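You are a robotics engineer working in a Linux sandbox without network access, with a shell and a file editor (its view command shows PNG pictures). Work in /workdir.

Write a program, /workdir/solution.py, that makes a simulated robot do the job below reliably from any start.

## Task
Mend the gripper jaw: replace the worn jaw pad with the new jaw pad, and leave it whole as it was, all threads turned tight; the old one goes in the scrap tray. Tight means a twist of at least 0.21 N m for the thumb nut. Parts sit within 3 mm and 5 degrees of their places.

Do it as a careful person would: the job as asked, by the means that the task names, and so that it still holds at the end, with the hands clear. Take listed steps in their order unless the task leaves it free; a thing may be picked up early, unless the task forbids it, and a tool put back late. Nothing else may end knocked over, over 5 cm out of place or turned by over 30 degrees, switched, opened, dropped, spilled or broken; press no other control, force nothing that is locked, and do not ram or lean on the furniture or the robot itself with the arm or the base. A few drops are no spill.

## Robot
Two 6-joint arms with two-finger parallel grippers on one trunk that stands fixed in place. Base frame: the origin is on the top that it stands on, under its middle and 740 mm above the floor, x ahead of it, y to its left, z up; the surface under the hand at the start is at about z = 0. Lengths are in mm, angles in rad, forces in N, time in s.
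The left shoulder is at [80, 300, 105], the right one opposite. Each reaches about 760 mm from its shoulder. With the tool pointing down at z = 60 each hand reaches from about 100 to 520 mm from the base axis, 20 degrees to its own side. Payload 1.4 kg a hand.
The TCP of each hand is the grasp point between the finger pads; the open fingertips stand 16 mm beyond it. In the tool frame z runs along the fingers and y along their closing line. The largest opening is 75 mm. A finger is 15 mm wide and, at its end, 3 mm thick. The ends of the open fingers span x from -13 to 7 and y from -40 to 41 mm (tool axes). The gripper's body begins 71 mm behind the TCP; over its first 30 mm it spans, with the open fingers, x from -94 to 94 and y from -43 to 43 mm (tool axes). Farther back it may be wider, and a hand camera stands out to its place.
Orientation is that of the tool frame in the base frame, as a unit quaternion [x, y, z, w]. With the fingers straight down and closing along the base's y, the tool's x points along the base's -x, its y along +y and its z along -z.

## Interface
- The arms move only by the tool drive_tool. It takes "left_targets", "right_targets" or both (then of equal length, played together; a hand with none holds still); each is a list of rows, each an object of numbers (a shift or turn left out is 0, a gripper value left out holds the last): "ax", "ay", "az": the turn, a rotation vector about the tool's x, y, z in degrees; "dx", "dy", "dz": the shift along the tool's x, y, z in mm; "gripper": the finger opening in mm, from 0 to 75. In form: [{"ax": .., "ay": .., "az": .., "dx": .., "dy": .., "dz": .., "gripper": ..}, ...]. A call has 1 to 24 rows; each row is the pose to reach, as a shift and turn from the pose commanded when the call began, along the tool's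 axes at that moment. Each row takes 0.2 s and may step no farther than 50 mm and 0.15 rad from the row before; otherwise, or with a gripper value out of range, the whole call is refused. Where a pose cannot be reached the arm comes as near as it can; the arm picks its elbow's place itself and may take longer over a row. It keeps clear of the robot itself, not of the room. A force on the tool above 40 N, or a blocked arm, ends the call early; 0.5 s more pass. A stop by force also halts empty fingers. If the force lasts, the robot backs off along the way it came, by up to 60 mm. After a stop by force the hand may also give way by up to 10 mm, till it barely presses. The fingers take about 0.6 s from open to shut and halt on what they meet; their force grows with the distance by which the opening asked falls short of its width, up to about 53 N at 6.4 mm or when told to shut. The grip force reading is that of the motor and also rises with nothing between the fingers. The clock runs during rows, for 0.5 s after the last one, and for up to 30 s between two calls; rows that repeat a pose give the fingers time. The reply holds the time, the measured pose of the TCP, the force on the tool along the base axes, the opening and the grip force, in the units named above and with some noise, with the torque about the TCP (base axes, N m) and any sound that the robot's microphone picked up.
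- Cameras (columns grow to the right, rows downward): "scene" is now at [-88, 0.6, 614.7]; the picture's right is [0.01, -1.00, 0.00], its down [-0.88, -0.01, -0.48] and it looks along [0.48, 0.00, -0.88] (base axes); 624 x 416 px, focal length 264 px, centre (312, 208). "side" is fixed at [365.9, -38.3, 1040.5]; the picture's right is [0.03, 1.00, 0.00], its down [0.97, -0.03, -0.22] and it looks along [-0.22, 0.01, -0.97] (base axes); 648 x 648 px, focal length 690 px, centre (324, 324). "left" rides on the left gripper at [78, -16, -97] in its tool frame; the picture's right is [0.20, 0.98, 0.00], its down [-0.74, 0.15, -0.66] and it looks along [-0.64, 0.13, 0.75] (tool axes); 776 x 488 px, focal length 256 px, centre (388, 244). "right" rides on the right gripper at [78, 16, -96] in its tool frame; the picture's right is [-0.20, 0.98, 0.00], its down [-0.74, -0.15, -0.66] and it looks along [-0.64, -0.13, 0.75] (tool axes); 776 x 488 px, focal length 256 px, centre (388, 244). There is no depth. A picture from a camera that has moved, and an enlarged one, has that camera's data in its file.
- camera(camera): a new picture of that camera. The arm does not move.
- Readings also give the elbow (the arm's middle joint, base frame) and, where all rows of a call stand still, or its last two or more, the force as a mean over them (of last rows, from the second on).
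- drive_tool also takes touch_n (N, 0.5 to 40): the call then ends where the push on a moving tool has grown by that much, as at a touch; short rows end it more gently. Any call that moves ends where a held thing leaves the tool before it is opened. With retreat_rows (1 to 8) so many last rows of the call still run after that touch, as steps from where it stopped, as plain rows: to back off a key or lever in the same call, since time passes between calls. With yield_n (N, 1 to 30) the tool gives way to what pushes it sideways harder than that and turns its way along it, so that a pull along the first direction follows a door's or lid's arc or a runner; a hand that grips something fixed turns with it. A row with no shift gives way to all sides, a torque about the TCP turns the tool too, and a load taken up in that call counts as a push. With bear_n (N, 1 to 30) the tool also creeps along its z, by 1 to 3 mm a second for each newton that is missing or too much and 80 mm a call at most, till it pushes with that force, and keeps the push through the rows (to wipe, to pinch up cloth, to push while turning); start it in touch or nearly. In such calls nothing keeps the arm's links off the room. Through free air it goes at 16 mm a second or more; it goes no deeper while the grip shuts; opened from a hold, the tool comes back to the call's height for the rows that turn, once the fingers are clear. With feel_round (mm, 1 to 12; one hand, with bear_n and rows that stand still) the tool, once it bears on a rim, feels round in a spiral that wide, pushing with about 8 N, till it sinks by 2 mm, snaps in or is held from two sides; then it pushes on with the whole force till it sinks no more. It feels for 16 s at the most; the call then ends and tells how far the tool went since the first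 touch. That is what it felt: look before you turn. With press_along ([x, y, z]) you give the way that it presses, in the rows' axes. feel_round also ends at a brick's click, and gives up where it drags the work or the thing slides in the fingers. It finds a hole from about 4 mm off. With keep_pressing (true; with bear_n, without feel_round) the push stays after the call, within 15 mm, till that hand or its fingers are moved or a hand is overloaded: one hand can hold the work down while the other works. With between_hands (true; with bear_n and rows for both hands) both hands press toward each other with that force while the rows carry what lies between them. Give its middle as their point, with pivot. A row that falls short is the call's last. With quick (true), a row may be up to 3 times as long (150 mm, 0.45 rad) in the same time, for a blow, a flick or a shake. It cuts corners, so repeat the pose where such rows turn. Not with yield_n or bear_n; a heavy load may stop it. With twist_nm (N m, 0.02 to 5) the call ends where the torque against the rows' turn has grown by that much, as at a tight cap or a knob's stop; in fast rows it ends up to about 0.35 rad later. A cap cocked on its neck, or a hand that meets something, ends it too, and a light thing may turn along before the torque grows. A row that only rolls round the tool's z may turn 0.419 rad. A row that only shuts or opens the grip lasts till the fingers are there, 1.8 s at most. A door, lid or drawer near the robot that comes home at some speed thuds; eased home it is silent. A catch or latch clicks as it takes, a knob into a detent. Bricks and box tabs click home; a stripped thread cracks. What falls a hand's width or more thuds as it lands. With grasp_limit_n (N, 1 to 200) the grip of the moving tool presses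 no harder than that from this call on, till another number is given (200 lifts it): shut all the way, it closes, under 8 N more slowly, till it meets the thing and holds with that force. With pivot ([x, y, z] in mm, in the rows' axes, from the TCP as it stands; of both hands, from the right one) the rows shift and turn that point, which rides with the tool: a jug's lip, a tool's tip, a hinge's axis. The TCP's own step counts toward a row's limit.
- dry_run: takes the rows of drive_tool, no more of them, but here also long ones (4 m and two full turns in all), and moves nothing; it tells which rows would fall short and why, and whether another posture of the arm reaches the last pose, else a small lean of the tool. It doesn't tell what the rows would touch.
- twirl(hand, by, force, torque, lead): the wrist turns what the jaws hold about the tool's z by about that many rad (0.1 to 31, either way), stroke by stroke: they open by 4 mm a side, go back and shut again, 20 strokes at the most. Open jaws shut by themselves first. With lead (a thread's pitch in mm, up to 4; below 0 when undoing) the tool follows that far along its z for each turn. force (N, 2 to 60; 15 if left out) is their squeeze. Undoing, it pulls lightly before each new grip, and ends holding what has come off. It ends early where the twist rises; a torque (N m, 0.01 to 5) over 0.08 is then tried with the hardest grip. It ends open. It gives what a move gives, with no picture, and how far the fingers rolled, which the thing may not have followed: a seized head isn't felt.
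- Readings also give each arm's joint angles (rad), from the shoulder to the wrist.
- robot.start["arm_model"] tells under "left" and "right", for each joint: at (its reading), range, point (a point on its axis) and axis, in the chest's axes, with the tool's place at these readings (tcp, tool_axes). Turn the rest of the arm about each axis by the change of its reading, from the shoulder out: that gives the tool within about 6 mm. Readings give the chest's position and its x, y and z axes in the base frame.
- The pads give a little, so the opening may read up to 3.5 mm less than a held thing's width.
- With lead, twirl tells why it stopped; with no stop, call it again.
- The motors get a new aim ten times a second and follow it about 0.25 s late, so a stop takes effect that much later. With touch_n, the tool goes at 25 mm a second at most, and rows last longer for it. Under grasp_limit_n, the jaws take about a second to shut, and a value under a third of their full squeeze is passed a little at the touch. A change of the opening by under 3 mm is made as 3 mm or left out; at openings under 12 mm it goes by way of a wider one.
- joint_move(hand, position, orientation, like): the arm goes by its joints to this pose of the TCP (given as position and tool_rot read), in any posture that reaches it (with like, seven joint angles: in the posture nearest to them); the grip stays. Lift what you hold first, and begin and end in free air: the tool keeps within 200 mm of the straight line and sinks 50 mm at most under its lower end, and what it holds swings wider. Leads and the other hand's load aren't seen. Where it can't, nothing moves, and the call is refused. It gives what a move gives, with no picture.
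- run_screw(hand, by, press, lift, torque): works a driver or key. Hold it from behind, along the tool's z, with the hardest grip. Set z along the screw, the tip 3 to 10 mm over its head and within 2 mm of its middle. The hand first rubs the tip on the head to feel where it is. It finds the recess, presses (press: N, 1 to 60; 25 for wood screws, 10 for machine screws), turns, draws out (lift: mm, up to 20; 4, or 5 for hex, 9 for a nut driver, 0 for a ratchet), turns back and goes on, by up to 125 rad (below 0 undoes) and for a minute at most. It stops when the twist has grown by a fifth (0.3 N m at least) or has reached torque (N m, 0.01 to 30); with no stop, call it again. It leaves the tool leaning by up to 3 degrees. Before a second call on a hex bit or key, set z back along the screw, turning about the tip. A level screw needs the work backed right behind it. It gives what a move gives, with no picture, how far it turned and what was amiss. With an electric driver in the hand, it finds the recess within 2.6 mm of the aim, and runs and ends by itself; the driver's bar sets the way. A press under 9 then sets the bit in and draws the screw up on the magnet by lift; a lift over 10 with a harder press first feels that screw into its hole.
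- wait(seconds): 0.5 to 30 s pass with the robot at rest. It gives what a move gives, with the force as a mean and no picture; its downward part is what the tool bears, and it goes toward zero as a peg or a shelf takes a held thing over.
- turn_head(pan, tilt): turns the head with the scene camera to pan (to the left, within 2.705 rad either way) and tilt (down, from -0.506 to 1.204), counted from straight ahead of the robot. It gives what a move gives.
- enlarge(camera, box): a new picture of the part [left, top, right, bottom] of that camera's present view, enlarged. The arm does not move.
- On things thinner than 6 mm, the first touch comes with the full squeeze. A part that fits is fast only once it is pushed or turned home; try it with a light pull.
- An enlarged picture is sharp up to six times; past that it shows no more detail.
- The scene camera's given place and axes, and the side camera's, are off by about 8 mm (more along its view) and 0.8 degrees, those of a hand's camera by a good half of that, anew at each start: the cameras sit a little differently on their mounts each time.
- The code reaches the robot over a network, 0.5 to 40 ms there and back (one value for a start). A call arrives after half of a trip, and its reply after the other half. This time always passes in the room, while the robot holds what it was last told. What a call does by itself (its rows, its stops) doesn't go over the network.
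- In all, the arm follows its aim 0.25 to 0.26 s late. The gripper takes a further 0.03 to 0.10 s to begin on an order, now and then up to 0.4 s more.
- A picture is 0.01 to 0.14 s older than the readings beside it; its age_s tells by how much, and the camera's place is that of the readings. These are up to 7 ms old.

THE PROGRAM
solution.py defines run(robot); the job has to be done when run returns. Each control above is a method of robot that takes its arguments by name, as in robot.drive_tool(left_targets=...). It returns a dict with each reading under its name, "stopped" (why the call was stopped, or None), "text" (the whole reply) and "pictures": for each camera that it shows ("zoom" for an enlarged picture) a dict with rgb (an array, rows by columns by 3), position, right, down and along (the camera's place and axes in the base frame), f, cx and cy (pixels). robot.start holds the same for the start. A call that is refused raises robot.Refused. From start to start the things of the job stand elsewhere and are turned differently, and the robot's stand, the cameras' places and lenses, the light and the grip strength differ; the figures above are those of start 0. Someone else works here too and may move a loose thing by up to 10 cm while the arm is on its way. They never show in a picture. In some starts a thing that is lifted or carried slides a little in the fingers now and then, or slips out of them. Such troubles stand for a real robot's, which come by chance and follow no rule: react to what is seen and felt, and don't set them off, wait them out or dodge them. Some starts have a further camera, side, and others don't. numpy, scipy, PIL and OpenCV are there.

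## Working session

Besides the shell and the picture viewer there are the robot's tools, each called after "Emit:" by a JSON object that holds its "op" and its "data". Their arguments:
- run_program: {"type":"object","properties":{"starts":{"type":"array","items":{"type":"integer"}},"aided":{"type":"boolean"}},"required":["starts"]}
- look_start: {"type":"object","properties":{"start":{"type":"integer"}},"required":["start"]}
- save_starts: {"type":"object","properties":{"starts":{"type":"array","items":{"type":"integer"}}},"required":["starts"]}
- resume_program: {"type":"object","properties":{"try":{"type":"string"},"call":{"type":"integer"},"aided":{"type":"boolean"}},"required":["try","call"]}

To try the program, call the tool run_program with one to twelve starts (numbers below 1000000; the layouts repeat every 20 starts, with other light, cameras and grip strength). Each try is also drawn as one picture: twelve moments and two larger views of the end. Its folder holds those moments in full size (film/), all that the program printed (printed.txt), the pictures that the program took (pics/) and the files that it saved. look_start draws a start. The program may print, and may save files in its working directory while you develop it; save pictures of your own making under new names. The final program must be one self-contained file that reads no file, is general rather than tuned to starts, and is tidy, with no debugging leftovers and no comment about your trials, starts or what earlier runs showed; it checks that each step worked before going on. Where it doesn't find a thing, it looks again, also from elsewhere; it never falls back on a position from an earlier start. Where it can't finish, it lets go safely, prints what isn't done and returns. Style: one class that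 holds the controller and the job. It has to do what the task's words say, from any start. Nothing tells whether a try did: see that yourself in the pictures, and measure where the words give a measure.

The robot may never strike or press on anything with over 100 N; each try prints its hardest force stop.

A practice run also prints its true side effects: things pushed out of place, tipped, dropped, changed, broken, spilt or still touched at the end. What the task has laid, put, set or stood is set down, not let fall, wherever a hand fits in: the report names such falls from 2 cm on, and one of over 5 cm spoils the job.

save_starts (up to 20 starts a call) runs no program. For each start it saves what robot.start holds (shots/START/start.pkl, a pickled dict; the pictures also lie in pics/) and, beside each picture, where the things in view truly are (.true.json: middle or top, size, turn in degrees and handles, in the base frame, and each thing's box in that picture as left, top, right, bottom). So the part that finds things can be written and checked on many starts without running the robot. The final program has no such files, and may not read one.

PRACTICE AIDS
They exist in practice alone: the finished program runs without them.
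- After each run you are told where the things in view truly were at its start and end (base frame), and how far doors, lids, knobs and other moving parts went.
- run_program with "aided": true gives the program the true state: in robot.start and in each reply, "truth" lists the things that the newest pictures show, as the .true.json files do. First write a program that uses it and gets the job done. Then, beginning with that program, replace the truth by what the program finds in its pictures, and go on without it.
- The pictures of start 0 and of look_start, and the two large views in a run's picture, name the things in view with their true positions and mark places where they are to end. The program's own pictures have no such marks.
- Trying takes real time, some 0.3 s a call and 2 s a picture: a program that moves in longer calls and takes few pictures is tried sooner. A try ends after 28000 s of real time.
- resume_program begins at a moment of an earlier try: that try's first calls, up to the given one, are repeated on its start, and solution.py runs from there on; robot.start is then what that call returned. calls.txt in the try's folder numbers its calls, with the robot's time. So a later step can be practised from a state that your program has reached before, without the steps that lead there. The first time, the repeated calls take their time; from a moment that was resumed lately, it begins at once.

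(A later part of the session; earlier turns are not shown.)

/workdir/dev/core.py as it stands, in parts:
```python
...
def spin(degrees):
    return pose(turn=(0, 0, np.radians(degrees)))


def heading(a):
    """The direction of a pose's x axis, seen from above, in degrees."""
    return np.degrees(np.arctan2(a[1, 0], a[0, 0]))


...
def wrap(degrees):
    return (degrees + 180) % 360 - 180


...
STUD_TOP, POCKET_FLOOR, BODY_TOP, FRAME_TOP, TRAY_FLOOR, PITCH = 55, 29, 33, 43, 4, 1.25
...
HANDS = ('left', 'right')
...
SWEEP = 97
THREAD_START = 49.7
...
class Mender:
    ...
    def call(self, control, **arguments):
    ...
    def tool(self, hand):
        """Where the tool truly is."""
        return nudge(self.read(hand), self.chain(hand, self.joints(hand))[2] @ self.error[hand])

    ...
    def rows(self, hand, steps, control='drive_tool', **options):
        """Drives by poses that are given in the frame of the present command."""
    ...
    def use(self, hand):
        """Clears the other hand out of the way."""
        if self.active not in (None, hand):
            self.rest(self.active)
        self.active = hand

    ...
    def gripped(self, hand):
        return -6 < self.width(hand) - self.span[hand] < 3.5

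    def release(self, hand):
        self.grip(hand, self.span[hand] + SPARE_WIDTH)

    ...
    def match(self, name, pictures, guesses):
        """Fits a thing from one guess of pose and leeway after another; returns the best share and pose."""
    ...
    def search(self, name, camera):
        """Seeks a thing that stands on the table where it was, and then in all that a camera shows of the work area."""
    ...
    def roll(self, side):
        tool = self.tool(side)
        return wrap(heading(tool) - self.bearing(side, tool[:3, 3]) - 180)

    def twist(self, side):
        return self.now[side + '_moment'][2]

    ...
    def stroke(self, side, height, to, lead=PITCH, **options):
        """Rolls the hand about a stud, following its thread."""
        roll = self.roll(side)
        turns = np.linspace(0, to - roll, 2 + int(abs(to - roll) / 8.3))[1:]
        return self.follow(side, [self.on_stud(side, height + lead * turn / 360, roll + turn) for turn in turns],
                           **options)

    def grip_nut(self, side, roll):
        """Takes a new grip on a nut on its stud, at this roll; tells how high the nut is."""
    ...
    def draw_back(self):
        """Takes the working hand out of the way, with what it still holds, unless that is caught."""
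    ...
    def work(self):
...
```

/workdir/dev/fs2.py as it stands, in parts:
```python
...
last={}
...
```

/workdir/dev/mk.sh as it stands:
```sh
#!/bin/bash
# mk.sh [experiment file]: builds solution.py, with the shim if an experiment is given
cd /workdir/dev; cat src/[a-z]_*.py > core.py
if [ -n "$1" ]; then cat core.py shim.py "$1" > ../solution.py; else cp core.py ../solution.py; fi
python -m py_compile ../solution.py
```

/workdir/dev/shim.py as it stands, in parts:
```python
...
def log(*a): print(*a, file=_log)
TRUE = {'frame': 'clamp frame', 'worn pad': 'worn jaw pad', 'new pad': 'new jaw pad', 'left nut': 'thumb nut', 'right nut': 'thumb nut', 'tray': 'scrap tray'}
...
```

Emit:
{"op": "run_program", "data": {"starts": [0,3], "aided": true}}

```text
start 0: the program ran to its end; ended at 329 s after 383 calls; force stops 0; side effects: none; picture: runs/049_start0/film.png
truly, at the start (base frame, mm): new jaw pad middle [252.0, 298.0, 13.0], turned -57.0 degrees; clamp frame middle [250.0, -30.0, 38.0], turned -90.0 degrees; thumb nut middle [250.0, 60.0, 55.0], turned -90.0 degrees; thumb nut middle [250.0, -120.0, 55.0], turned -90.0 degrees; worn jaw pad middle [250.0, -30.0, 42.0], turned -90.0 degrees; jaw scrap top [260.0, -320.0, 4.0], turned -90.0 degrees; scrap tray middle [260.0, -320.0, 18.0], turned -90.0 degrees; marker pen middle [620.0, 440.0, 9.0], turned -75.0 degrees; leaflet middle [455.0, 8.0, 133.0], turned -86.0 degrees; folding rule middle [620.0, -510.0, 17.0], turned -97.0 degrees
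truly, at the end (base frame, mm): new jaw pad middle [252.0, 298.0, 13.0], turned -57.0 degrees; clamp frame middle [250.0, -30.0, 38.0], turned -90.0 degrees; thumb nut middle [250.0, 60.0, 55.0], turned -164.0 degrees; thumb nut middle [250.0, -120.0, 55.0], turned -90.0 degrees; worn jaw pad middle [250.0, -30.0, 42.0], turned -90.0 degrees; jaw scrap top [260.0, -320.0, 4.0], turned -90.0 degrees; scrap tray middle [260.0, -320.0, 18.0], turned -90.0 degrees; folding rule middle [620.0, -510.0, 17.0], turned -97.0 degrees; marker pen middle [620.0, 440.0, 9.0], turned -75.0 degrees

start 3: the program ran to its end; ended at 317 s after 354 calls; force stops 0; side effects: none; picture: runs/049_start3/film.png
truly, at the start (base frame, mm): new jaw pad middle [318.0, 277.0, 13.0], turned -13.0 degrees; clamp frame middle [250.0, -30.0, 38.0], turned -90.0 degrees; thumb nut middle [250.0, 60.0, 55.0], turned -90.0 degrees; thumb nut middle [250.0, -120.0, 55.0], turned -90.0 degrees; worn jaw pad middle [250.0, -30.0, 42.0], turned -90.0 degrees; jaw scrap top [260.0, -320.0, 4.0], turned -90.0 degrees; scrap tray middle [260.0, -320.0, 18.0], turned -90.0 degrees; marker pen middle [620.0, 440.0, 9.0], turned -75.0 degrees; leaflet middle [572.0, -55.0, 133.0], turned -84.0 degrees; folding rule middle [620.0, -510.0, 17.0], turned -97.0 degrees
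truly, at the end (base frame, mm): new jaw pad middle [318.0, 277.0, 13.0], turned -13.0 degrees; clamp frame middle [250.0, -30.0, 38.0], turned -90.0 degrees; thumb nut middle [250.0, 60.0, 55.0], turned -90.0 degrees; thumb nut middle [250.0, -120.0, 55.0], turned -135.0 degrees; worn jaw pad middle [250.0, -30.0, 42.0], turned -90.0 degrees; jaw scrap top [260.0, -320.0, 4.0], turned -90.0 degrees; scrap tray middle [260.0, -320.0, 18.0], turned -90.0 degrees; marker pen middle [620.0, 440.0, 9.0], turned -75.0 degrees; folding rule middle [620.0, -510.0, 17.0], turned -97.0 degrees
```

```bash
cd /workdir/runs; for d in 049_start0 049_start3; do echo $d; grep '>>>> PROBE' $d/log.txt; done
```

```text
049_start0
>>>> PROBE left [68.3/-90/55/0.03] 67.0/-91/55/0.12 64.7/-94/55/0.12 61.6/-97/55/0.09 59.4/-99/55/0.10 57.1/-101/55/0.11 54.8/-104/55/0.11 52.2/-106/55/0.12 49.7/-109/55/0.13 47.1/-112/55/0.14 44.9/-114/55/0.20 || 45.0/-114/55/-0.02 47.1/-112/55/-0.12 49.8/-109/55/-0.06 52.3/-107/55/-0.13 54.8/-105/55/-0.10 57.4/-102/55/-0.10 59.4/-101/55/-0.10 62.2/-98/55/-0.10 65.1/-95/55/-0.08 67.4/-93/55/-0.05 69.8/-91/55/-0.03 72.3/-89/55/-0.11 75.0/-86/55/-0.08 77.2/-84/55/-0.10 79.7/-83/55/-0.11 82.2/-81/55/-0.11 84.7/-79/55/-0.01 86.9/-77/55/-0.05 89.9/-74/55/-0.10 92.3/-72/55/-0.06 || 98.3/-66/55/-0.06 104.4/-60/55/-0.14 110.2/-55/55/-0.03 116.5/-49/55/-0.05 122.5/-43/55/-0.10 128.1/-37/55/-0.01 134.4/-31/55/-0.05 140.2/-25/55/-0.07 146.2/-19/55/-0.08 152.1/-13/55/-0.06 158.0/-8/55/-0.08 164.1/-2/55/-0.08 170.1/5/55/-0.10 176.2/11/55/-0.02 -177.8/16/55/-0.05 -171.9/22/55/-0.11 -165.8/28/55/-0.09 -159.7/34/55/-0.07 -154.1/40/55/-0.06 -147.9/46/55/-0.06 -141.6/52/55/-0.03 -135.7/58/55/-0.05 -129.7/64/55/-0.02 || released 64.0
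>>>> PROBE left [33.7/64/55/0.02] 42.7/73/55/-0.07 52.8/83/55/-0.04 62.9/93/55/-0.09 72.7/103/55/-0.04 82.7/113/55/-0.02 92.7/123/55/-0.10 102.7/133/56/-0.06 112.7/143/56/-0.05 122.9/153/56/-0.07 133.1/163/56/-0.04 142.7/173/56/-0.09 152.8/-177/56/-0.08 162.8/-167/56/-0.10 173.1/-156/56/-0.07 -177.2/-147/56/-0.06 -167.4/-137/56/-0.08 -157.3/-127/56/-0.05 -147.2/-117/56/-0.08 -137.4/-107/56/-0.06 || released -107.0
>>>> PROBE left [-136.4/-107/56/-0.03] -145.6/-116/56/0.06 -155.9/-126/56/0.07 -165.5/-136/56/0.06 -175.5/-146/56/0.08 174.3/-156/56/0.04 164.1/-166/56/0.06 154.4/-176/56/0.09 144.5/174/56/0.03 134.2/164/56/0.01 124.2/154/56/0.06 114.2/144/56/0.06 104.8/135/56/0.06 94.8/125/55/0.06 84.4/115/55/0.08 74.3/104/55/0.07 64.1/94/55/0.07 54.1/84/55/0.04 44.0/74/55/0.07 34.0/64/55/0.03 || released 64.0
>>>> PROBE left [-135.9/64/55/0.01] -140.6/59/55/0.06 -145.6/54/55/0.13 -150.4/49/55/0.07 -155.5/44/55/0.06 -160.6/39/55/0.08 -165.4/34/55/0.08 -170.2/29/55/0.06 -175.2/24/55/0.09 179.6/19/55/0.06 174.8/14/55/0.09 169.8/9/55/0.04 165.0/4/55/0.06 159.8/-1/55/0.06 155.0/-6/55/0.09 149.9/-12/55/0.06 145.2/-17/55/0.05 139.7/-22/55/0.09 134.8/-27/55/0.09 130.0/-32/55/0.10 124.7/-37/55/0.09 119.9/-42/55/0.07 115.0/-47/55/0.09 109.9/-52/55/0.11 105.1/-57/55/0.10 100.3/-62/55/0.08 95.0/-68/55/0.13 89.9/-73/55/0.11 85.1/-78/55/0.12 80.2/-83/55/0.10 74.7/-88/55/0.11 69.8/-94/55/0.14 64.8/-99/55/0.10 60.2/-103/55/0.14 55.4/-108/55/0.13 50.2/-114/55/0.16 45.1/-119/55/0.17 40.4/-123/55/0.14 35.5/-128/55/0.18 || released -128.0
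>>>> PROBE left [-136.0/-128/55/0.02] -139.8/-128/55/0.18 -144.0/-131/55/0.21 -148.6/-135/55/0.25 -153.3/-139/55/0.28 -158.0/-143/55/0.27 -162.4/-147/55/0.38 -167.4/-151/55/0.37 -172.0/-155/55/0.45 -176.4/-159/55/0.57 178.3/-164/55/0.53 || released -164.0
049_start3
>>>> PROBE right [132.3/-90/55/0.08] 133.5/-89/55/-0.06 136.1/-87/55/-0.10 138.8/-85/55/-0.03 141.3/-82/55/-0.10 143.3/-80/55/-0.08 146.1/-78/55/-0.04 148.8/-75/55/0.00 151.3/-73/55/-0.06 153.9/-71/55/-0.08 156.2/-68/55/-0.10 158.6/-66/55/-0.03 161.2/-63/55/-0.02 163.8/-61/55/-0.05 166.3/-59/55/-0.10 168.7/-56/55/-0.06 171.0/-54/55/-0.05 173.4/-52/55/-0.05 176.1/-49/55/-0.15 178.4/-47/55/-0.02 -179.0/-44/55/-0.11 || -172.8/-38/55/-0.07 -166.7/-32/55/-0.07 -160.6/-26/55/-0.09 -154.7/-20/55/-0.07 -148.4/-14/55/-0.07 -142.2/-7/55/-0.03 -136.6/-2/55/-0.07 -130.4/4/55/-0.04 -124.6/10/55/-0.08 -118.4/16/55/-0.08 -112.5/22/55/-0.10 -106.4/28/55/-0.01 -100.4/34/55/-0.04 -94.7/40/55/-0.03 -88.0/47/55/-0.05 -82.4/52/55/-0.08 -76.5/58/55/-0.05 -70.2/64/55/-0.05 -64.6/70/55/-0.07 -58.3/76/55/-0.08 -52.6/82/55/-0.10 -46.4/88/55/-0.02 -40.2/94/55/-0.03 || released 94.0
>>>> PROBE right [127.4/94/55/0.04] 136.7/103/55/-0.04 146.6/113/55/-0.07 156.5/123/55/-0.06 166.4/133/56/-0.03 176.2/142/56/-0.03 -173.5/153/56/-0.04 -163.6/162/56/-0.07 -153.5/173/56/-0.06 -143.4/-177/56/-0.07 -133.6/-168/56/-0.05 -123.5/-157/56/-0.08 -113.7/-148/56/-0.01 -103.4/-137/56/-0.04 -93.4/-127/56/-0.06 -83.6/-118/56/-0.07 -73.6/-108/56/0.00 -63.5/-98/56/-0.07 -53.6/-88/56/0.02 -43.7/-78/56/-0.02 || released -78.0
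>>>> PROBE right [-42.8/-78/56/0.02] -52.0/-87/56/0.02 -62.0/-97/56/0.05 -71.9/-107/56/0.06 -81.8/-117/56/0.07 -91.8/-127/56/0.08 -101.9/-137/56/0.09 -111.9/-147/56/0.07 -122.0/-158/56/0.04 -132.1/-167/56/0.05 -141.9/-177/56/0.07 -151.6/173/56/0.05 -161.6/163/56/0.08 -171.9/153/56/0.08 178.1/143/56/0.08 168.2/132/56/0.08 158.2/122/55/0.05 148.2/112/55/0.04 138.0/102/55/0.06 128.4/92/55/0.10 || released 92.0
>>>> PROBE right [-42.3/92/55/-0.08] -46.4/89/55/0.07 -51.2/84/55/0.04 -56.2/79/55/0.05 -61.5/74/55/0.06 -65.9/69/55/0.05 -71.3/64/55/0.07 -76.3/59/55/0.08 -81.6/53/55/0.05 -86.3/49/55/0.05 -91.7/43/55/0.05 -96.4/39/55/0.05 -101.0/34/55/0.05 -106.1/29/55/0.08 -111.5/24/55/0.04 -116.4/19/55/0.10 -121.4/14/55/0.05 -126.5/9/55/0.04 -131.7/3/55/0.05 -136.3/-1/55/0.08 -141.4/-6/55/0.06 -146.5/-11/55/0.05 -151.2/-16/55/0.05 -156.2/-21/55/0.09 -161.5/-26/55/0.05 -166.1/-31/55/0.06 -171.3/-36/55/0.10 -176.1/-41/55/0.10 178.9/-46/55/0.09 173.6/-51/55/0.11 168.4/-56/55/0.08 163.7/-61/55/0.12 159.0/-66/55/0.10 153.8/-71/55/0.10 148.8/-76/55/0.09 144.0/-81/55/0.14 139.0/-86/55/0.12 134.5/-90/55/0.12 129.2/-95/55/0.08 || released -95.0
>>>> PROBE right [-42.8/-95/55/-0.06] -46.4/-99/55/0.06 -50.6/-103/55/0.11 -56.1/-108/55/0.10 -60.7/-112/55/0.16 -65.5/-116/55/0.16 -70.7/-118/55/0.18 -75.2/-122/55/0.16 -80.4/-127/55/0.18 -85.0/-131/55/0.22 -89.6/-135/55/0.29 || released -135.0
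```

```bash
cd /workdir/dev; cat > nh.py <<'EOF'
import glob,re,sys
for f in sorted(sum((glob.glob(p+'_*/log.txt') for p in sys.argv[1:]),[])):
    out=[];last=None
    for l in open(f):
        m=re.match(r'#### (move|turn) (\w+) nut (.*) at call',l)
        if m: out.append('\n   '+m.group(2)[0].upper()+' '+m.group(3)+':')
        elif l.startswith('####'): out.append('')
        m=re.search(r'fit (\w+) nut share ([\d.]+).* centre \[ *([-\d.]+) +([-\d.]+) +([-\d.]+) *\]',l)
        if m: last=float(m.group(5))
        if re.match(r'\d+ t\d+ grip<grip_nut',l): out.append('%.2f'%last)
    print(f,' '.join(x for x in out if x))
EOF
python nh.py ../runs/046 | head -70; grep -h "match_along fit \(left\|right\) nut" ../runs/049_*/log.txt | cut -c1-200
```

```text
../runs/046_start430/log.txt 
   L on the table: 53.84 54.52 55.04 55.95 56.43 57.19 57.86 58.51 59.09 59.76 60.35 61.03 
   R on the table: 53.90 54.66 55.62 56.25 57.21 57.28 58.30 59.17 59.74 60.70 60.91 61.57 
   L home: 
   L run down: 61.33 61.13 60.19 59.32 58.69 58.09 57.40 56.65 55.77 55.23 54.47 53.95 
   R home: 
   R run down: 61.37 60.91 60.11 59.56 58.56 57.87 57.44 56.29 55.81 55.08 54.45 
   R snug: 54.09 
   L tight: 53.35 
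   R tight: 53.45
../runs/046_start431/log.txt 
   L on the table: 53.38 53.71 54.89 55.70 56.56 57.39 57.84 58.83 59.35 59.38 60.35 61.11 
   R on the table: 54.07 55.05 55.59 56.24 57.09 57.47 58.25 58.98 59.89 60.36 60.57 61.35 
   L home: 
   L run down: 61.37 60.96 59.84 59.58 58.50 57.79 57.10 56.38 55.62 54.98 54.19 53.60 
   R home: 
   R run down: 61.75 60.97 60.58 59.88 59.09 58.28 57.66 57.04 56.18 55.14 54.67 
   R snug: 54.45 
   L tight: 53.27 
   R tight: 54.12
../runs/046_start432/log.txt 
   L on the table: 53.84 54.69 55.40 55.92 57.02 57.49 58.13 58.71 59.27 59.95 60.62 61.32 
   R on the table: 54.03 54.13 55.33 55.69 56.58 57.21 57.88 58.77 59.17 59.74 60.20 60.78 
   L home: 
   L run down: 61.62 61.15 60.18 59.56 58.80 58.08 57.75 56.98 56.57 55.56 54.55 54.09 
   R home: 
   R run down: 61.75 61.27 60.49 59.97 58.85 58.20 57.71 56.83 56.23 55.72 54.65 
   R snug: 54.41 
   L tight: 53.81 
   R tight: 53.93
../runs/046_start433/log.txt 
   L on the table: 53.83 54.44 54.80 55.72 56.40 57.27 57.95 58.65 59.19 59.71 60.73 61.06 
   R on the table: 54.15 54.79 55.70 56.24 57.02 57.55 58.20 58.91 59.65 60.08 60.91 61.44 
   L home: 
   L run down: 62.18 61.61 60.75 60.09 59.28 58.49 57.74 56.92 56.44 55.37 54.80 54.11 
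   R home: 
   R run down: 61.90 61.32 60.41 59.92 59.21 58.50 57.93 57.15 56.40 55.51 54.74 
   R snug: 54.35 
   L tight: 53.29 
   R tight: 54.13
../runs/046_start434/log.txt 
   L on the table: 53.91 54.38 55.37 56.08 56.87 57.50 58.23 58.86 59.42 60.21 60.77 61.43 
   R on the table: 53.97 54.55 55.34 56.09 56.69 57.33 58.08 58.52 59.32 60.15 60.66 61.30 
   L home: 
   L run down: 61.56 61.02 60.28 59.72 59.05 58.14 57.66 56.72 56.50 55.17 54.39 53.78 
   R home: 
   R run down: 62.07 61.39 60.04 59.69 58.97 58.36 57.81 56.82 56.29 55.56 54.93 
   R snug: 54.64 
   L tight: 53.26 
   R tight: 54.14
../runs/046_start435/log.txt 
   L on the table: 53.93 54.67 55.39 56.07 56.96 57.63 58.23 58.92 59.44 60.26 60.85 61.58 
   R on the table: 54.21 54.86 55.64 56.23 56.91 57.64 58.34 58.82 59.44 60.25 60.69 61.63 
   L home: 
   L run down: 61.59 61.01 60.24 59.38 58.61 58.23 57.18 56.65 55.94 55.19 54.53 53.86 
   R home: 
   R run down: 62.10 61.79 60.92 59.94 59.02 58.57 57.93 57.13 56.51 55.73 55.11 
   R snug: 54.90 
   L tight: 53.46 
   R tight: 53.98
../runs/046_start436/log.txt 
   L on the table: 53.81 54.55 54.80 55.74 55.91 57.06 57.63 58.30 58.95 59.67 60.46 60.99 
   R on the table: 54.12 54.65 55.57 56.00 56.91 57.30 58.08 58.83 59.49 60.19 60.91 61.36 
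   L home: 
   L run down: 61.11 60.53 59.88 58.96 58.80 58.00 57.10 56.43 55.79 55.03 54.66 53.98 
   R home: 
   R run down: 61.46 60.95 60.21 59.61 58.85 58.36 57.58 56.79 56.27 55.44 54.74 
   R snug: 54.22 
   L tight: 53.24 
   R tight: 53.86
      [46:1] match_along fit left nut share 0.78 moved [-0.37 -0.16 -1.51] [ 0.3   0.13 -0.  ] centre [251.88  59.04  53.49] tilt 0 [ 0.13 -0.3 ] yaw 1.4 TRUE ([250.0, 60.0, 55.0], -90.0, 0)
      [51:1] match_along fit left nut share 0.71 moved [-0.5   0.06  0.32] [-0.06 -0.04 -0.  ] centre [251.77  59.23  53.81] tilt 0 [-0.04  0.06] yaw 1.4 TRUE ([250.0, 60.0, 55.0], -90.0, 0)
      [169:1] match_along fit left nut share 0.73 moved [-0.71 -0.1   0.48] [-0.02 -0.16  0.  ] centre [251.57  59.07  54.29] tilt 0 [-0.16  0.02] yaw 1.4 TRUE ([250.0, 60.0, 55.0], 64.0, 0)
      [216:1] match_along fit left nut share 0.71 moved [0.22 1.15 0.68] [-0.02  0.16  0.  ] centre [252.47  60.32  54.97] tilt 0 [0.16 0.02] yaw 1.4 TRUE ([250.0, 60.0, 56.0], -107.0, 0)
      [265:1] match_along fit left nut share 0.80 moved [-0.01  1.4  -0.66] [-0.05  0.11  0.  ] centre [252.24  60.57  54.31] tilt 0 [0.11 0.05] yaw 1.4 TRUE ([250.0, 60.0, 55.0], 64.0, 0)
      [352:1] match_along fit left nut share 0.76 moved [-0.05  1.21 -0.42] [-0.31  0.06 -0.  ] centre [252.2   60.34  53.89] tilt 0 [0.06 0.31] yaw 1.4 TRUE ([250.0, 60.0, 55.0], -128.0, 0)
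      [45:1] match_along fit right nut share 0.73 moved [-0.02 -0.61 -1.01] [0.18 0.12 0.  ] centre [ 255.28 -122.33   53.99] tilt 0 [ 0.12 -0.18] yaw 0.5 TRUE ([250.0, -120.0, 55.0], -90.0, 0)
      [50:1] match_along fit right nut share 0.85 moved [ 0.16 -0.97  0.16] [ 0.26  0.13 -0.  ] centre [ 255.46 -122.67   54.15] tilt 0 [ 0.13 -0.26] yaw 0.5 TRUE ([250.0, -120.0, 55.0], -90.0, 0)
      [145:1] match_along fit right nut share 0.70 moved [ 0.05 -1.33  0.48] [ 0.25 -0.05  0.  ] centre [ 255.37 -123.04   54.64] tilt 0 [-0.05 -0.25] yaw 0.5 TRUE ([250.0, -120.0, 55.0], 94.0, 0)
      [193:1] match_along fit right nut share 0.66 moved [ 0.08 -0.27  0.62] [-0.11 -0.41  0.  ] centre [ 255.43 -122.01   55.26] tilt 0 [-0.41  0.11] yaw 0.5 TRUE ([250.0, -120.0, 56.0], -78.0, 0)
      [239:1] match_along fit right nut share 0.66 moved [-0.58  0.21 -0.74] [-0.02 -0.06 -0.  ] centre [ 254.74 -121.52   54.52] tilt 0 [-0.06  0.02] yaw 0.5 TRUE ([250.0, -120.0, 55.0], 92.0, 0)
      [326:1] match_along fit right nut share 0.80 moved [-0.37  0.13 -0.46] [ 0.14 -0.17 -0.  ] centre [ 254.96 -121.58   54.06] tilt 0 [-0.17 -0.14] yaw 0.5 TRUE ([250.0, -120.0, 55.0], -95.0, 0)
```

```bash
cd /workdir/dev; cat src/e_seeing.py
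```

```text
    # ---- Seeing

    def place(self, name):
        """Where a thing is, lying or held."""
        if name in self.lying:
            return self.lying[name]
        return next(self.holding(hand) for hand in self.held if self.held[hand][0] == name)

    def corners(self, name):
        return carry(self.place(name), THINGS[name].points)

    def seat(self, name):
        return self.lying['fixture'] @ pose(SEATS[name])

    def solids(self, name, at):
        if 'pad' not in name:
            return THINGS[name].shapes
        squeezed = [self.width(hand) + 0.25 for hand in self.held if self.held[hand][0] == name]
        return pad_shapes(THINGS[name].paint, np.clip(min(squeezed + [30]), 28.5, 30), self.is_home(name, at))

    def bodies(self):
        names = list(self.lying) + [name for name, _ in self.held.values()]
        return {name: (self.solids(name, self.place(name)), self.place(name)) for name in names}

    def relief(self, *without):
        """A map of the heights of the robot's feet and of the lying things, but for the named ones."""
        feet = [drum(0, 0, 20, (0, 500), 'black'), drum(0, 0, 50, (0, 30), 'black')]
        for base in map(self.base, HANDS):
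            feet += [block(*zip(base - FOOT, base + FOOT), (0, 5), 'black'), drum(*base, 40, (0, 100), 'black')]
        solids = [shape['points'] for shape in feet]
        solids += [carry(at, shape['points']) for name, at in self.lying.items() if name not in without
                   for shape in THINGS[name].shapes]
        heights = np.zeros(MAP_SIZE, np.float32)
        for points in sorted(solids, key=lambda points: points[:, 2].max()):
            cover(heights, points, points[:, 2].max())
        return heights

    def place_camera(self, camera, pictures):
        for picture in pictures:
            picture['hands'] = {hand: (finger_shapes(self.width(hand)), self.tool(hand)) for hand in HANDS}
            picture['pose'] = (self.tool(camera) @ self.mount[camera] if camera in HANDS
                               else self.head_error @ camera_pose(picture))
        return pictures

    def snap(self, camera):
        return self.place_camera(camera, [dulled(self.call('camera', camera=camera)['pictures'][camera])])[0]

    def zoom(self, camera, whole, points):
        """An enlarged picture of the part of a view that holds these points."""
        ahead = carry(inverse(whole['pose']), points)
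        ahead[:, 2] = np.maximum(ahead[:, 2], 20)
        size = np.array(whole['rgb'].shape[1::-1])
        pixels = np.clip(project(whole, ahead), 0, size)
        half = size / 2 * np.clip(((np.ptp(pixels, axis=0) + 24) / size).max(), 1 / 6, 0.7)
        middle = np.clip((pixels.min(0) + pixels.max(0)) / 2, half, size - half)
        box = np.r_[middle - half, middle + half].round().astype(int).tolist()
        close = self.call('enlarge', camera=camera, box=box)['pictures']['zoom']
        return dict(dulled(close), pose=whole['pose'], hands=whole['hands'])

    def calibrate(self, hand):
        """Finds how the camera sits on the hand, from the outline of the fingers."""
        for bearing in (50, 70, 30):
            self.rest(hand, bearing)
            whole, tool = self.snap(hand), self.tool(hand)
            fingers = finger_shapes(self.width(hand))
            close = self.zoom(hand, whole, carry(tool, np.vstack([shape['points'] for shape in fingers[1:5:2]])))
            motion, share, _ = fit([whole, close], {hand: (fingers, tool)}, [hand], whole['pose'],
                                   (5, 5, 5, 0.005, 0.005, 0.005))
            if share > 0.8:
                self.mount[hand] = inverse(motion @ tool) @ whole['pose']
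                return
        raise RuntimeError(f'the {hand} camera does not show its fingers clearly')

    def register(self, camera, pictures):
        """Corrects the camera's place by where its pictures show the fixture."""
        if camera not in HANDS:
            eye = pictures[0]['pose']
            motion, share, _ = fit(pictures, self.bodies(), ['fixture'], eye, (6, 6, 10, 0.008, 0.008, 0.012))
            if share > 0.5:
                self.head_error = inverse(motion) @ self.head_error
            self.place_camera(camera, pictures)
            return share > 0.5
        tool, effect = self.tool(camera), self.chain(camera, self.joints(camera))[2]
        doubt = self.doubt[camera] + np.diag(np.r_[np.zeros(11), PLAY ** 2])
        expected = effect @ doubt @ effect.T
        for leeway in (2, 4):
            motion, share, noise = fit(pictures, self.bodies(), ['fixture'], pose(tool[:3, 3]),
                                       leeway * np.sqrt(np.diag(expected)))
            if share > 0.68:
                gain = doubt @ effect.T @ inverse(expected + noise)
                self.error[camera] = self.error[camera] + gain @ gap(tool, inverse(motion) @ tool)
                self.doubt[camera] = doubt - gain @ effect @ doubt
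                self.place_camera(camera, pictures)
                break
        return share > 0.68

    def look(self, camera, name, margin=0):
        """A whole and an enlarged picture of a thing, placed by the fixture as far as it shows."""
        whole = self.snap(camera)
        points = np.vstack([self.corners(name) + step * margin for step in (*np.eye(3), *-np.eye(3))])
        pictures = [whole, self.zoom(camera, whole, points)]
        self.register(camera, pictures)
        return pictures

    def match(self, name, pictures, guesses):
        """Fits a thing from one guess of pose and leeway after another; returns the best share and pose."""
        fits = []
        for at, sigma in guesses:
            axes = pose(carry(at, THINGS[name].core)) @ spin(heading(at)) if name in SEATS.keys() & self.lying else at
            motion, share, _ = fit(pictures, {**self.bodies(), name: (self.solids(name, at), at)}, [name], axes, sigma)
            fits.append((share, motion @ at))
            if share > 0.8:
                break
        return max(fits, key=lambda option: option[0])

    def match_along(self, name, pictures, guesses, sigma):
        """A long thing's sides fit anywhere along it: given a leeway, a clearly better pose on that line wins."""
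        fits = [self.match(name, pictures, guesses)]
        if sigma and THINGS[name] is not NUT and fits[0][0] < 0.92:
            for shift in (-75, -37, 37, 75):
                share, at = self.match(name, pictures, [(fits[0][1] @ pose((0, shift, 0)), sigma)])
                fits.append((share - 0.08, at))
        return max(fits, key=lambda option: option[0])

    def refit(self, name, pictures, sigma=NEAR, least=0.55, along=None):
        """Measures anew where a lying thing is; tells whether it was seen there.

        Once a try has failed and the thing was sought anew, a faint outline at that place will do."""
        share, at = self.match_along(name, pictures, [(self.lying[name], sigma)], along)
        if share <= least and along and self.tries:
            least, (share, at) = 0.3, self.match(name, pictures, [(self.lying[name], SHIFTED)])
        seen = share > least and np.linalg.norm(gap(self.lying[name], at)[:2]) < 30
        if seen:
            self.lying[name] = at
        return seen

    def may_hold(self, name, points):
        """Which points of a top view may belong to a thing: none on the robot, the leaflet or the thing's twin."""
        if 'leaflet' not in self.lying:
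            return points[..., 0] < 400
        x, y, _ = np.moveaxis(carry(inverse(self.lying['leaflet']), points), -1, 0)
        allowed = ((x < 10) | (np.abs(y) > 240 + x)) & (points[..., 0] > 0)
        if name == 'frame':
            allowed &= lookup(self.relief(*self.lying), points) == 0
        for other, at in self.lying.items():
            if other != name and THINGS[other] is THINGS[name]:
                allowed &= np.linalg.norm((points - at[:3, 3])[..., :2], axis=-1) > 22 + at[2, 3] * 0.8
        return allowed

    def sightings(self, name, whole):
        """The level poses at which a picture shows a patch like a thing's."""
        kind = THINGS[name]
        middle = pose(-(kind.points.min(0) + kind.points.max(0)) / 2 * [1, 1, 0])
        return [at @ middle for at in candidates(whole, kind, lambda points: self.may_hold(name, points))]

    def note_bare(self):
        """Notes where the head sees the bare table."""
        points, paints = top_view(self.snap('scene'), 0)
        table = cv2.medianBlur((paints == PAINT['table']).astype(np.uint8), 5)
        self.bare[tuple(cells(points[table > 0]).T)] = 1

    def locate_leaflet(self):
        """Finds the foot of the leaflet behind the fixture; if none shows, that room is kept clear."""
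        def behind(points):
            x, y, _ = np.moveaxis(carry(inverse(self.lying['fixture']), points), -1, 0)
            return (x > 90) & (np.abs(y) < 200)

        feet = [at for at in candidates(self.snap('scene'), THINGS['leaflet'], behind) if abs(heading(at)) < 35]
        self.lying['leaflet'] = feet[0] @ pose((-20, 0, 0)) if feet else self.lying['fixture'] @ pose((100, 0, 0))

    def search(self, name, camera):
        """Seeks a thing that stands on the table where it was, and then in all that a camera shows of the work area."""
        kind, whole, best = THINGS[name], self.snap(camera), 0.45
        for at in ([self.lying[name]] if name in self.lying else []) + self.sightings(name, whole):
            if best < 0.8 and shows(whole, carry(at, kind.points)):
                pictures = [self.zoom(camera, whole, carry(at, kind.points))]
                for sigma in ((9, 9, 10 if name == 'fixture' else 4, 0.015, 0.015, 0.08), NEAR):
                    share, at = self.match(name, pictures, [(at, sigma)])
                if share > best:
                    eye, sight = whole['pose'][:3, 3], at[:3, 3] - whole['pose'][:3, 3]
                    best, self.lying[name] = share, pose(eye - sight * eye[2] / sight[2]) @ spin(heading(at))
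        return best > 0.45

    def viewpoints(self, point):
        """The nearest hand, and poses from which its camera sees a point from different sides."""
        hand = min(HANDS, key=lambda hand: np.linalg.norm(self.base(hand) - point[:2]))
        leaflet = self.lying['leaflet']
        point = carry(leaflet, np.minimum(carry(inverse(leaflet), point), (-40, np.inf, np.inf)))
        out = np.maximum(point[:2], (170, -np.inf)) - self.base(hand)
        middle = self.base(hand) + out / np.linalg.norm(out) * np.clip(np.linalg.norm(out), 240, 450)
        eyes = [downward((*middle, 125), self.bearing(hand, middle) + 180 + roll) @ pose((45, 0, 0))
                for roll in (-90, 0, 90)]
        return hand, [eye for eye in eyes if self.ease(hand, eye) > 0]

    def weigh(self, name, views, at, sigma):
        """Fits a thing to the hand's views at once; returns how well it then fits each view, and its pose."""
        at = self.match(name, sum(views[1:], []), [(at, sigma)])[1]
        return np.mean([self.match(name, pictures, [(at, SHIFTED)])[0] for pictures in views]), at

    def examine(self, name, guess):
        """Looks at a place from the head and from several sides; tells whether a thing lies there, any way up."""
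        hand, eyes = self.viewpoints(guess[:3, 3])
        if not eyes:
            return False
        kind, former, relief = THINGS[name], self.lying.pop(name), self.relief(name)
        others, views, silhouettes = self.bodies(), [], []
        known = [(at, sigma) for at, sigma in ((self.seat(name), SEATED), (former, NEAR))
                 if np.linalg.norm(gap(at, guess)[:2]) < 70]
        for camera, eye in [('scene', None)] + [(hand, eye) for eye in eyes]:
            self.lying[name] = guess
            if camera == hand:
                self.use(hand)
                self.cruise(hand, eye, gripper=75)
            views.append(self.look(camera, name, margin=35))
            silhouettes.append(silhouette(views[-1][1], others, kind.paint))
            poses = likely_poses(silhouettes, relief, kind, carry(guess, kind.core))
            if poses[0][0] > 0.4 and np.linalg.norm(gap(poses[0][1], guess)[:2]) < 70:
                guess = poses[0][1]
            elif camera == hand and not known:
                break
        self.use(None)
        fits = [(0.55, former)] + [self.weigh(name, views, *option) for option in known]
        for _, at, leans in poses:
            share, at = self.weigh(name, views, at, ASKEW if leans else FLAT)
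            hovering = abs(headroom(cv2.erode(relief, np.ones((5, 5))), carry(at, kind.wire)))
            fits.append((share - np.clip(hovering / 25 - 0.1, 0.02, 0.15), at))
        merit, at = max(fits, key=lambda option: option[0])
        self.lying[name] = relabelled(name, at, former)
        return merit > 0.55

    def trace(self, name, camera):
        """Seeks a part that may have tumbled, wherever a camera shows its paint and where it was, nearest first."""
        self.use(None)
        former = self.lying[name]
        places = self.sightings(name, self.snap(camera)) + [former]
        places.sort(key=lambda at: 60 if at is former else np.linalg.norm(gap(at, former)[:2]))
        return any(self.examine(name, at) for at in places)

    def find(self, name, seek):
        """Seeks a thing from the head and from the hands, with the arms in different places."""
        for bearing in (None, 50, 85, 0):
            for hand in HANDS:
                if bearing is not None and hand not in self.held:
                    self.rest(hand, bearing)
            if any(seek(name, camera) for camera in ('scene', *HANDS)):
                return
        raise RuntimeError(f'the {name} was not found')

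    def is_there(self, name):
        """Whether the head sees a part where it was."""
        former = self.lying[name]
        share, at = self.match(name, self.look('scene', name), [(former, NEAR)])
        return share > 0.5 and np.linalg.norm(gap(former, at)[:2]) < 8

    def review(self, names):
        """Sees whether these things still lie where they did, and seeks the others; returns those not seen."""
        self.use(None)
        return [name for name in names if not (self.search(name, 'scene') if name == 'tray'
                                               else self.is_there(name) or self.trace(name, 'scene'))]

    def anchor(self):
        """Looks at the fixture from each hand; an offset that both arms share is one of the fixture's place."""
        for hand in HANDS:
            for roll in (SWEEP, -SWEEP):
                self.cruise(hand, self.on_stud(hand, CRUISE - NUT_HOLD, roll), gripper=self.span[hand] + SPARE_WIDTH)
                self.look(hand, 'fixture')
            self.note_bare()
            self.rest(hand)
        shared = np.zeros(len(ERROR))
        shared[8:10] = np.mean([self.error[hand][8:10] for hand in HANDS], axis=0)
        self.error = {hand: error - shared for hand, error in self.error.items()}
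        self.lying = {name: pose(-shared[8:11]) @ at for name, at in self.lying.items()}
        self.head_error = pose(-shared[8:11]) @ self.head_error

    def survey(self):
        for hand in HANDS:
            tool = self.tool(hand)
            self.line(hand, pose((270, tool[1, 3], 115), tool[:3, :3]))
        for hand in HANDS:
            self.calibrate(hand)
        self.call('turn_head', pan=0, tilt=1.1)
        self.find('fixture', self.search)
        self.lying.update({name: self.seat(name) for name in SEATS if name != 'new pad'})
        self.look('scene', 'fixture')
        self.anchor()
        self.note_bare()
        self.locate_leaflet()
        self.find('tray', self.search)
        self.find('new pad', self.search)
```

```bash
cd /workdir/dev; cat > x25.py <<'EOF'
class X(Dev):
    keep = 0; depth = {}; last = {}
    def nut(s, side):
        s.call('camera', camera=side)
        t = s.tr['things'] if isinstance(s.tr, dict) else s.tr
        n = min((x for x in t if x['name'] == 'thumb nut'), key=lambda x: np.linalg.norm(np.array(x['centre']) - s.tool(side)[:3, 3]))
        if side in s.depth: s.depth[side] -= wrap(n['yaw'] - s.last[side])
        s.last[side] = n['yaw']
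        return n
    def run_down(s, side):
        for _ in range(24):
            height = s.grip_nut(side, SWEEP)
            if height < FRAME_TOP + 0.7: break
            push = {'bear_n': 2} if height > THREAD_START - 2 else {}
            s.stroke(side, height, -SWEEP, twist_nm=0.2, **push)
        while s.nut(side)['centre'][2] > 55.5:
            if s.roll(side) < -SWEEP: s.grip_nut(side, SWEEP)
            s.rows(side, [spin(8)] * 3)
        s.depth[side] = -140
        s.grip_nut(side, SWEEP); s.nut(side); s.rows(side, [spin(k * 10) for k in range(1, 15)]); s.nut(side); s.release(side)
        log('>>>> DEPTH', s.depth, s.twist(side))
    def probe(s, side, count):
        s.use(side); h = s.grip_nut(side, 40); n = s.nut(side); h0 = heading(s.tool(side)); out = [f"h{h:.2f} [{s.depth[side]:.0f}/{s.twist(side):.2f}]"]
        for _ in range(count):
            if not s.gripped(side): break
            r = s.rows(side, [spin(4)] * 5); tw = s.twist(side); n = s.nut(side)
            out.append(f"{wrap(h0 - heading(s.tool(side))):.0f}/{s.depth[side]:.0f}/{tw:.2f}")
        s.release(side); n = s.nut(side)
        log('>>>> PROBE', side, ' '.join(out), 'released', s.depth, n['centre'][2])
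    def tighten(s, side):
        for k in range(8):
            for side in HANDS: s.probe(side, 8 if k < 2 else 6)
        s.draw_back(); raise TimeoutError
def run(robot):
    s = X(robot)
    try: s.work()
    except TimeoutError: pass
    except Exception: log(traceback.format_exc()); raise
EOF
./mk.sh x25.py
```

```text
(no output)
```

Emit:
{"op": "run_program", "data": {"starts": [435,431], "aided": true}}

```text
start 435: the program ran to its end; ended at 1601 s after 1326 calls; force stops 0; side effects: none; picture: runs/050_start435/film.png
truly, at the start (base frame, mm): new jaw pad middle [263.0, 395.0, 13.0], turned 54.0 degrees; clamp frame middle [250.0, 70.0, 38.0], turned -90.0 degrees; thumb nut middle [250.0, 160.0, 55.0], turned -90.0 degrees; thumb nut middle [250.0, -20.0, 55.0], turned -90.0 degrees; worn jaw pad middle [250.0, 70.0, 42.0], turned -90.0 degrees; jaw scrap top [260.0, -220.0, 4.0], turned -90.0 degrees; leaflet middle [540.0, 177.0, 133.0], turned -73.0 degrees; scrap tray middle [260.0, -220.0, 18.0], turned -90.0 degrees; folding rule middle [620.0, -410.0, 17.0], turned -97.0 degrees; marker pen middle [620.0, 540.0, 9.0], turned -75.0 degrees
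truly, at the end (base frame, mm): new jaw pad middle [250.0, 71.0, 42.0], turned -90.0 degrees; clamp frame middle [250.0, 71.0, 38.0], turned -90.0 degrees; thumb nut middle [250.0, 160.0, 55.0], turned 3.0 degrees; thumb nut middle [250.0, -20.0, 55.0], turned -86.0 degrees; worn jaw pad middle [262.0, -220.0, 17.0], turned -90.0 degrees; jaw scrap top [260.0, -220.0, 4.0], turned -90.0 degrees; scrap tray middle [260.0, -220.0, 18.0], turned -90.0 degrees; folding rule middle [620.0, -410.0, 17.0], turned -97.0 degrees; marker pen middle [620.0, 540.0, 9.0], turned -75.0 degrees; leaflet middle [540.0, 177.0, 133.0], turned -73.0 degrees

start 431: the program ran to its end; ended at 1637 s after 1353 calls; force stops 0; side effects: none; picture: runs/050_start431/film.png
truly, at the start (base frame, mm): new jaw pad middle [168.0, 210.0, 13.0], turned 59.0 degrees; clamp frame middle [200.0, -80.0, 38.0], turned -90.0 degrees; thumb nut middle [200.0, 10.0, 55.0], turned -90.0 degrees; thumb nut middle [200.0, -170.0, 55.0], turned -90.0 degrees; worn jaw pad middle [200.0, -80.0, 42.0], turned -90.0 degrees; jaw scrap top [210.0, -370.0, 4.0], turned -90.0 degrees; scrap tray middle [210.0, -370.0, 18.0], turned -90.0 degrees; marker pen middle [570.0, 390.0, 9.0], turned -75.0 degrees; leaflet middle [496.0, -71.0, 133.0], turned -109.0 degrees; folding rule middle [570.0, -560.0, 17.0], turned -97.0 degrees
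truly, at the end (base frame, mm): new jaw pad middle [200.0, -80.0, 42.0], turned 90.0 degrees; clamp frame middle [200.0, -80.0, 38.0], turned -90.0 degrees; thumb nut middle [200.0, 10.0, 55.0], turned -59.0 degrees; thumb nut middle [200.0, -170.0, 55.0], turned -111.0 degrees; worn jaw pad middle [210.0, -371.0, 17.0], turned 90.0 degrees; jaw scrap top [210.0, -370.0, 4.0], turned -90.0 degrees; scrap tray middle [210.0, -370.0, 18.0], turned -90.0 degrees; marker pen middle [570.0, 390.0, 9.0], turned -75.0 degrees; folding rule middle [570.0, -560.0, 17.0], turned -97.0 degrees
```

```bash
cd /workdir/runs; for d in 050_start435 050_start431; do echo $d; grep '>>>> \(PROBE\|DEPTH\)\|!!!!' $d/log.txt | cut -c6-; done
```

```text
050_start435
DEPTH {'left': -3.0} 0.0
DEPTH {'left': -3.0, 'right': -1.0} 0.06
PROBE left h42.07 [-3/0.00] 3/0/0.05 7/5/0.04 11/9/0.08 16/13/0.07 19/17/0.08 23/21/0.08 27/25/0.08 31/29/0.10 released {'left': 29.0, 'right': -1.0} 55.0
PROBE right h42.27 [-1/-0.02] 3/1/0.05 7/6/0.06 11/9/0.03 15/13/0.06 19/17/0.04 23/20/0.05 27/23/0.04 31/28/0.04 released {'left': 29.0, 'right': 28.0} 55.0
PROBE left h42.32 [29/0.05] 3/32/0.08 7/36/0.07 11/40/0.10 15/45/0.05 19/49/0.09 23/53/0.13 27/57/0.06 31/61/0.11 released {'left': 61.0, 'right': 28.0} 55.0
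PROBE right h41.92 [28/-0.01] 3/30/0.04 7/33/0.00 11/37/0.07 14/41/0.08 18/45/0.10 23/49/0.08 27/53/0.06 30/56/0.03 released {'left': 61.0, 'right': 56.0} 55.0
PROBE left h42.63 [61/0.00] 3/64/0.09 7/68/0.13 11/72/0.17 15/76/0.11 19/80/0.10 23/84/0.11 released {'left': 84.0, 'right': 56.0} 55.0
PROBE right h41.92 [56/-0.03] 3/58/0.07 6/62/0.11 11/66/0.12 14/70/0.04 19/74/0.11 22/77/0.13 released {'left': 84.0, 'right': 77.0} 55.0
PROBE left h42.58 [84/0.04] 3/87/0.12 7/91/0.15 11/95/0.15 15/99/0.16 19/102/0.15 22/106/0.14 released {'left': 106.0, 'right': 77.0} 55.0
PROBE right h41.82 [77/0.04] 3/80/0.14 6/84/0.14 10/88/0.15 14/91/0.19 18/95/0.20 22/99/0.22 released {'left': 106.0, 'right': 99.0} 55.0
PROBE left h42.46 [106/-0.02] 2/108/0.24 6/111/0.25 10/114/0.22 14/115/0.19 19/115/0.11 22/116/0.20 released {'left': 116.0, 'right': 99.0} 55.0
PROBE right h41.53 [99/0.07] 2/101/0.21 6/104/0.19 9/108/0.25 13/111/0.28 17/114/0.29 21/114/0.24 released {'left': 116.0, 'right': 114.0} 55.0
PROBE left h42.24 [116/0.05] 1/116/0.24 5/120/0.26 8/123/0.37 12/126/0.44 16/127/0.40 21/127/0.27 released {'left': 127.0, 'right': 114.0} 55.0
PROBE right h41.68 [114/-0.01] 1/115/0.26 4/116/0.36 9/120/0.33 12/123/0.44 16/126/0.46 19/129/0.58 released {'left': 127.0, 'right': 130.0} 55.0
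PROBE left h42.08 [127/-0.05] 2/127/0.20 5/127/0.31 8/129/0.42 12/132/0.51 15/134/0.54 20/134/0.47 released {'left': 134.0, 'right': 130.0} 55.0
PROBE right h41.51 [130/0.05] 1/130/0.35 5/130/0.32 10/130/0.24 15/130/0.11 17/130/0.33 20/130/0.48 released {'left': 134.0, 'right': 130.0} 55.0
PROBE left h42.30 [134/-0.07] 2/134/0.20 6/134/0.12 10/134/0.25 13/134/0.40 16/135/0.54 20/138/0.55 released {'left': 138.0, 'right': 130.0} 55.0
PROBE right h41.68 [130/-0.05] 1/131/0.32 5/131/0.33 9/131/0.29 15/131/0.12 18/131/0.22 20/131/0.48 released {'left': 138.0, 'right': 131.0} 55.0
050_start431
DEPTH {'left': 0.0} 0.09
DEPTH {'left': 0.0, 'right': 0.0} 0.07
PROBE left h42.04 [0/0.06] 4/3/0.09 7/7/0.08 12/11/0.06 15/15/0.12 19/19/0.09 23/23/0.06 27/27/0.06 31/31/0.08 released {'left': 31.0, 'right': 0.0} 55.0
PROBE right h42.57 [0/-0.02] 3/2/0.07 7/6/0.08 11/11/0.04 15/14/0.07 19/18/0.10 23/22/0.11 26/26/0.14 31/30/0.11 released {'left': 31.0, 'right': 30.0} 55.0
PROBE left h42.32 [31/0.00] 3/34/0.10 7/38/0.07 11/42/0.09 15/46/0.04 19/50/0.04 23/53/0.08 27/57/0.10 31/61/0.12 released {'left': 61.0, 'right': 30.0} 55.0
PROBE right h42.29 [30/-0.03] 3/33/0.07 7/37/0.10 11/41/0.10 15/45/0.12 19/49/0.11 23/53/0.13 27/57/0.11 31/61/0.11 released {'left': 61.0, 'right': 61.0} 55.0
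PROBE left h42.22 [61/0.02] 3/65/0.06 7/68/0.12 11/72/0.12 15/76/0.14 19/80/0.13 23/84/0.16 released {'left': 84.0, 'right': 61.0} 55.0
PROBE right h42.29 [61/0.05] 2/63/0.09 6/67/0.10 10/71/0.15 14/75/0.11 18/79/0.13 22/83/0.15 released {'left': 84.0, 'right': 83.0} 55.0
PROBE left h41.99 [84/-0.02] 3/86/0.13 6/89/0.10 10/90/0.18 14/94/0.13 18/97/0.19 22/101/0.16 released {'left': 101.0, 'right': 83.0} 55.0
PROBE right h42.42 [83/0.02] 2/85/0.17 6/89/0.14 10/92/0.15 14/96/0.35 18/100/0.17 22/103/0.18 released {'left': 101.0, 'right': 103.0} 55.0
PROBE left h42.44 [101/0.02] 2/103/0.19 6/107/0.19 9/110/0.30 13/115/0.26 17/118/0.27 21/122/0.33 released {'left': 122.0, 'right': 103.0} 55.0
PROBE right h42.16 [103/0.00] 2/103/0.22 5/106/0.21 9/109/0.29 13/112/0.30 17/116/0.36 20/119/0.39 released {'left': 122.0, 'right': 119.0} 55.0
PROBE left h42.51 [122/0.02] 1/122/0.29 5/122/0.32 10/122/0.18 13/122/0.24 17/124/0.35 20/126/0.42 released {'left': 126.0, 'right': 119.0} 55.0
PROBE right h42.12 [119/0.05] 1/120/0.31 5/121/0.31 9/121/0.27 14/121/0.19 19/121/0.14 21/121/0.31 released {'left': 126.0, 'right': 122.0} 55.0
PROBE left h42.20 [126/-0.02] 1/126/0.32 4/127/0.36 9/127/0.28 13/127/0.25 18/127/0.22 21/127/0.37 released {'left': 127.0, 'right': 122.0} 55.0
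PROBE right h42.11 [122/0.03] 1/122/0.30 4/122/0.43 9/122/0.34 14/123/0.30 18/123/0.18 21/123/0.26 released {'left': 127.0, 'right': 123.0} 55.0
PROBE left h42.31 [127/0.01] 1/128/0.39 4/128/0.36 9/128/0.30 14/128/0.25 18/128/0.20 21/128/0.32 released {'left': 128.0, 'right': 123.0} 55.0
PROBE right h41.90 [123/-0.02] 1/123/0.36 4/126/0.44 8/129/0.45 12/130/0.42 16/130/0.33 21/130/0.29 released {'left': 128.0, 'right': 130.0} 55.0
```

```bash
cd /workdir/dev; cat > nb.py <<'EOF'
import glob,re,sys,numpy as np
B={'left':[],'right':[]}
for f in sorted(sum((glob.glob(p+'_*/log.txt') for p in sys.argv[1:]),[])):
    S={};cur=None;last=None
    for l in open(f):
        if l.startswith('####'):
            m=re.match(r'#### turn (\w+) nut run down',l); cur=m and m.group(1)
            if cur: S[cur]=[]
        m=re.search(r'fit (\w+) nut share ([\d.]+).* centre \[ *([-\d.]+) +([-\d.]+) +([-\d.]+) *\].*TRUE \(\[[^,]*, [^,]*, ([\d.]+)\], ([-\d.]+)',l)
        if m: last=(float(m.group(5)),float(m.group(6)),float(m.group(7)))
        if cur and last and re.match(r'\d+ t\d+ grip<grip_nut',l): S[cur].append(last)
    o=f[8:20]
    for side,v in S.items():
        v=np.array(v)[2:]
        if len(v)<5: continue
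        d=np.r_[0,np.cumsum((-np.diff(v[:,2]))%360)]*1.25/360
        lo,hi=(v[:,1]-.5+d).max(),(v[:,1]+.5+d).min(); true=(lo+hi)/2-d
        e=v[:,0]-true; B[side].append((e.mean(),e[-4:].mean(),e[-1],e.std()))
        o+=f' | {side} +-{(hi-lo)/2:.2f} bias {e.mean():.2f} last4 {e[-4:].mean():.2f} last {e[-1]:.2f} sd {e.std():.2f}'
    print(o)
for s in B: print(s,np.mean(B[s],0).round(2),np.std(B[s],0).round(2))
EOF
python nb.py ../runs/044 ../runs/046
```

```text
044_start412 | left +-0.16 bias -0.47 last4 -0.55 last -0.85 sd 0.16 | right +-0.16 bias -0.68 last4 -0.84 last -1.04 sd 0.19
044_start413 | left +-0.15 bias -0.84 last4 -0.90 last -0.91 sd 0.12 | right +-0.16 bias -0.51 last4 -0.59 last -0.69 sd 0.10
044_start414 | left +-0.15 bias -0.73 last4 -0.75 last -0.79 sd 0.10 | right +-0.16 bias -0.39 last4 -0.52 last -0.73 sd 0.17
044_start415 | left +-0.15 bias -0.92 last4 -1.05 last -0.80 sd 0.17 | right +-0.16 bias -0.62 last4 -0.70 last -0.60 sd 0.14
044_start416 | left +-0.15 bias -0.92 last4 -0.96 last -1.02 sd 0.09 | right +-0.16 bias -0.87 last4 -0.94 last -0.86 sd 0.12
044_start417 | left +-0.15 bias -0.59 last4 -0.65 last -0.90 sd 0.15 | right +-0.16 bias -0.35 last4 -0.32 last -0.54 sd 0.15
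044_start418 | left +-0.16 bias -0.67 last4 -0.74 last -0.68 sd 0.12 | right +-0.16 bias -0.79 last4 -0.86 last -0.97 sd 0.10
044_start419 | left +-0.15 bias -0.90 last4 -0.81 last -1.13 sd 0.18 | right +-0.16 bias -0.86 last4 -1.03 last -1.14 sd 0.20
044_start421 | left +-0.15 bias -0.96 last4 -1.08 last -1.28 sd 0.21 | right +-0.16 bias -0.56 last4 -0.69 last -0.82 sd 0.19
044_start425 | left +-0.15 bias -0.89 last4 -0.99 last -0.99 sd 0.13 | right +-0.16 bias -0.35 last4 -0.42 last -0.54 sd 0.10
044_start426 | left +-0.15 bias -0.62 last4 -0.59 last -0.50 sd 0.10 | right +-0.16 bias -0.63 last4 -0.60 last -0.46 sd 0.10
044_start429 | left +-0.16 bias -0.90 last4 -1.02 last -1.16 sd 0.14 | right +-0.15 bias -0.66 last4 -0.70 last -0.70 sd 0.25
046_start430
046_start431
046_start432
046_start433
046_start434
046_start435
046_start436
046_start437
046_start438
046_start439
046_start440
046_start441
left [-0.78 -0.84 -0.92  0.14] [0.15 0.18 0.21 0.03]
right [-0.61 -0.68 -0.76  0.15] [0.18 0.2  0.2  0.05]
```

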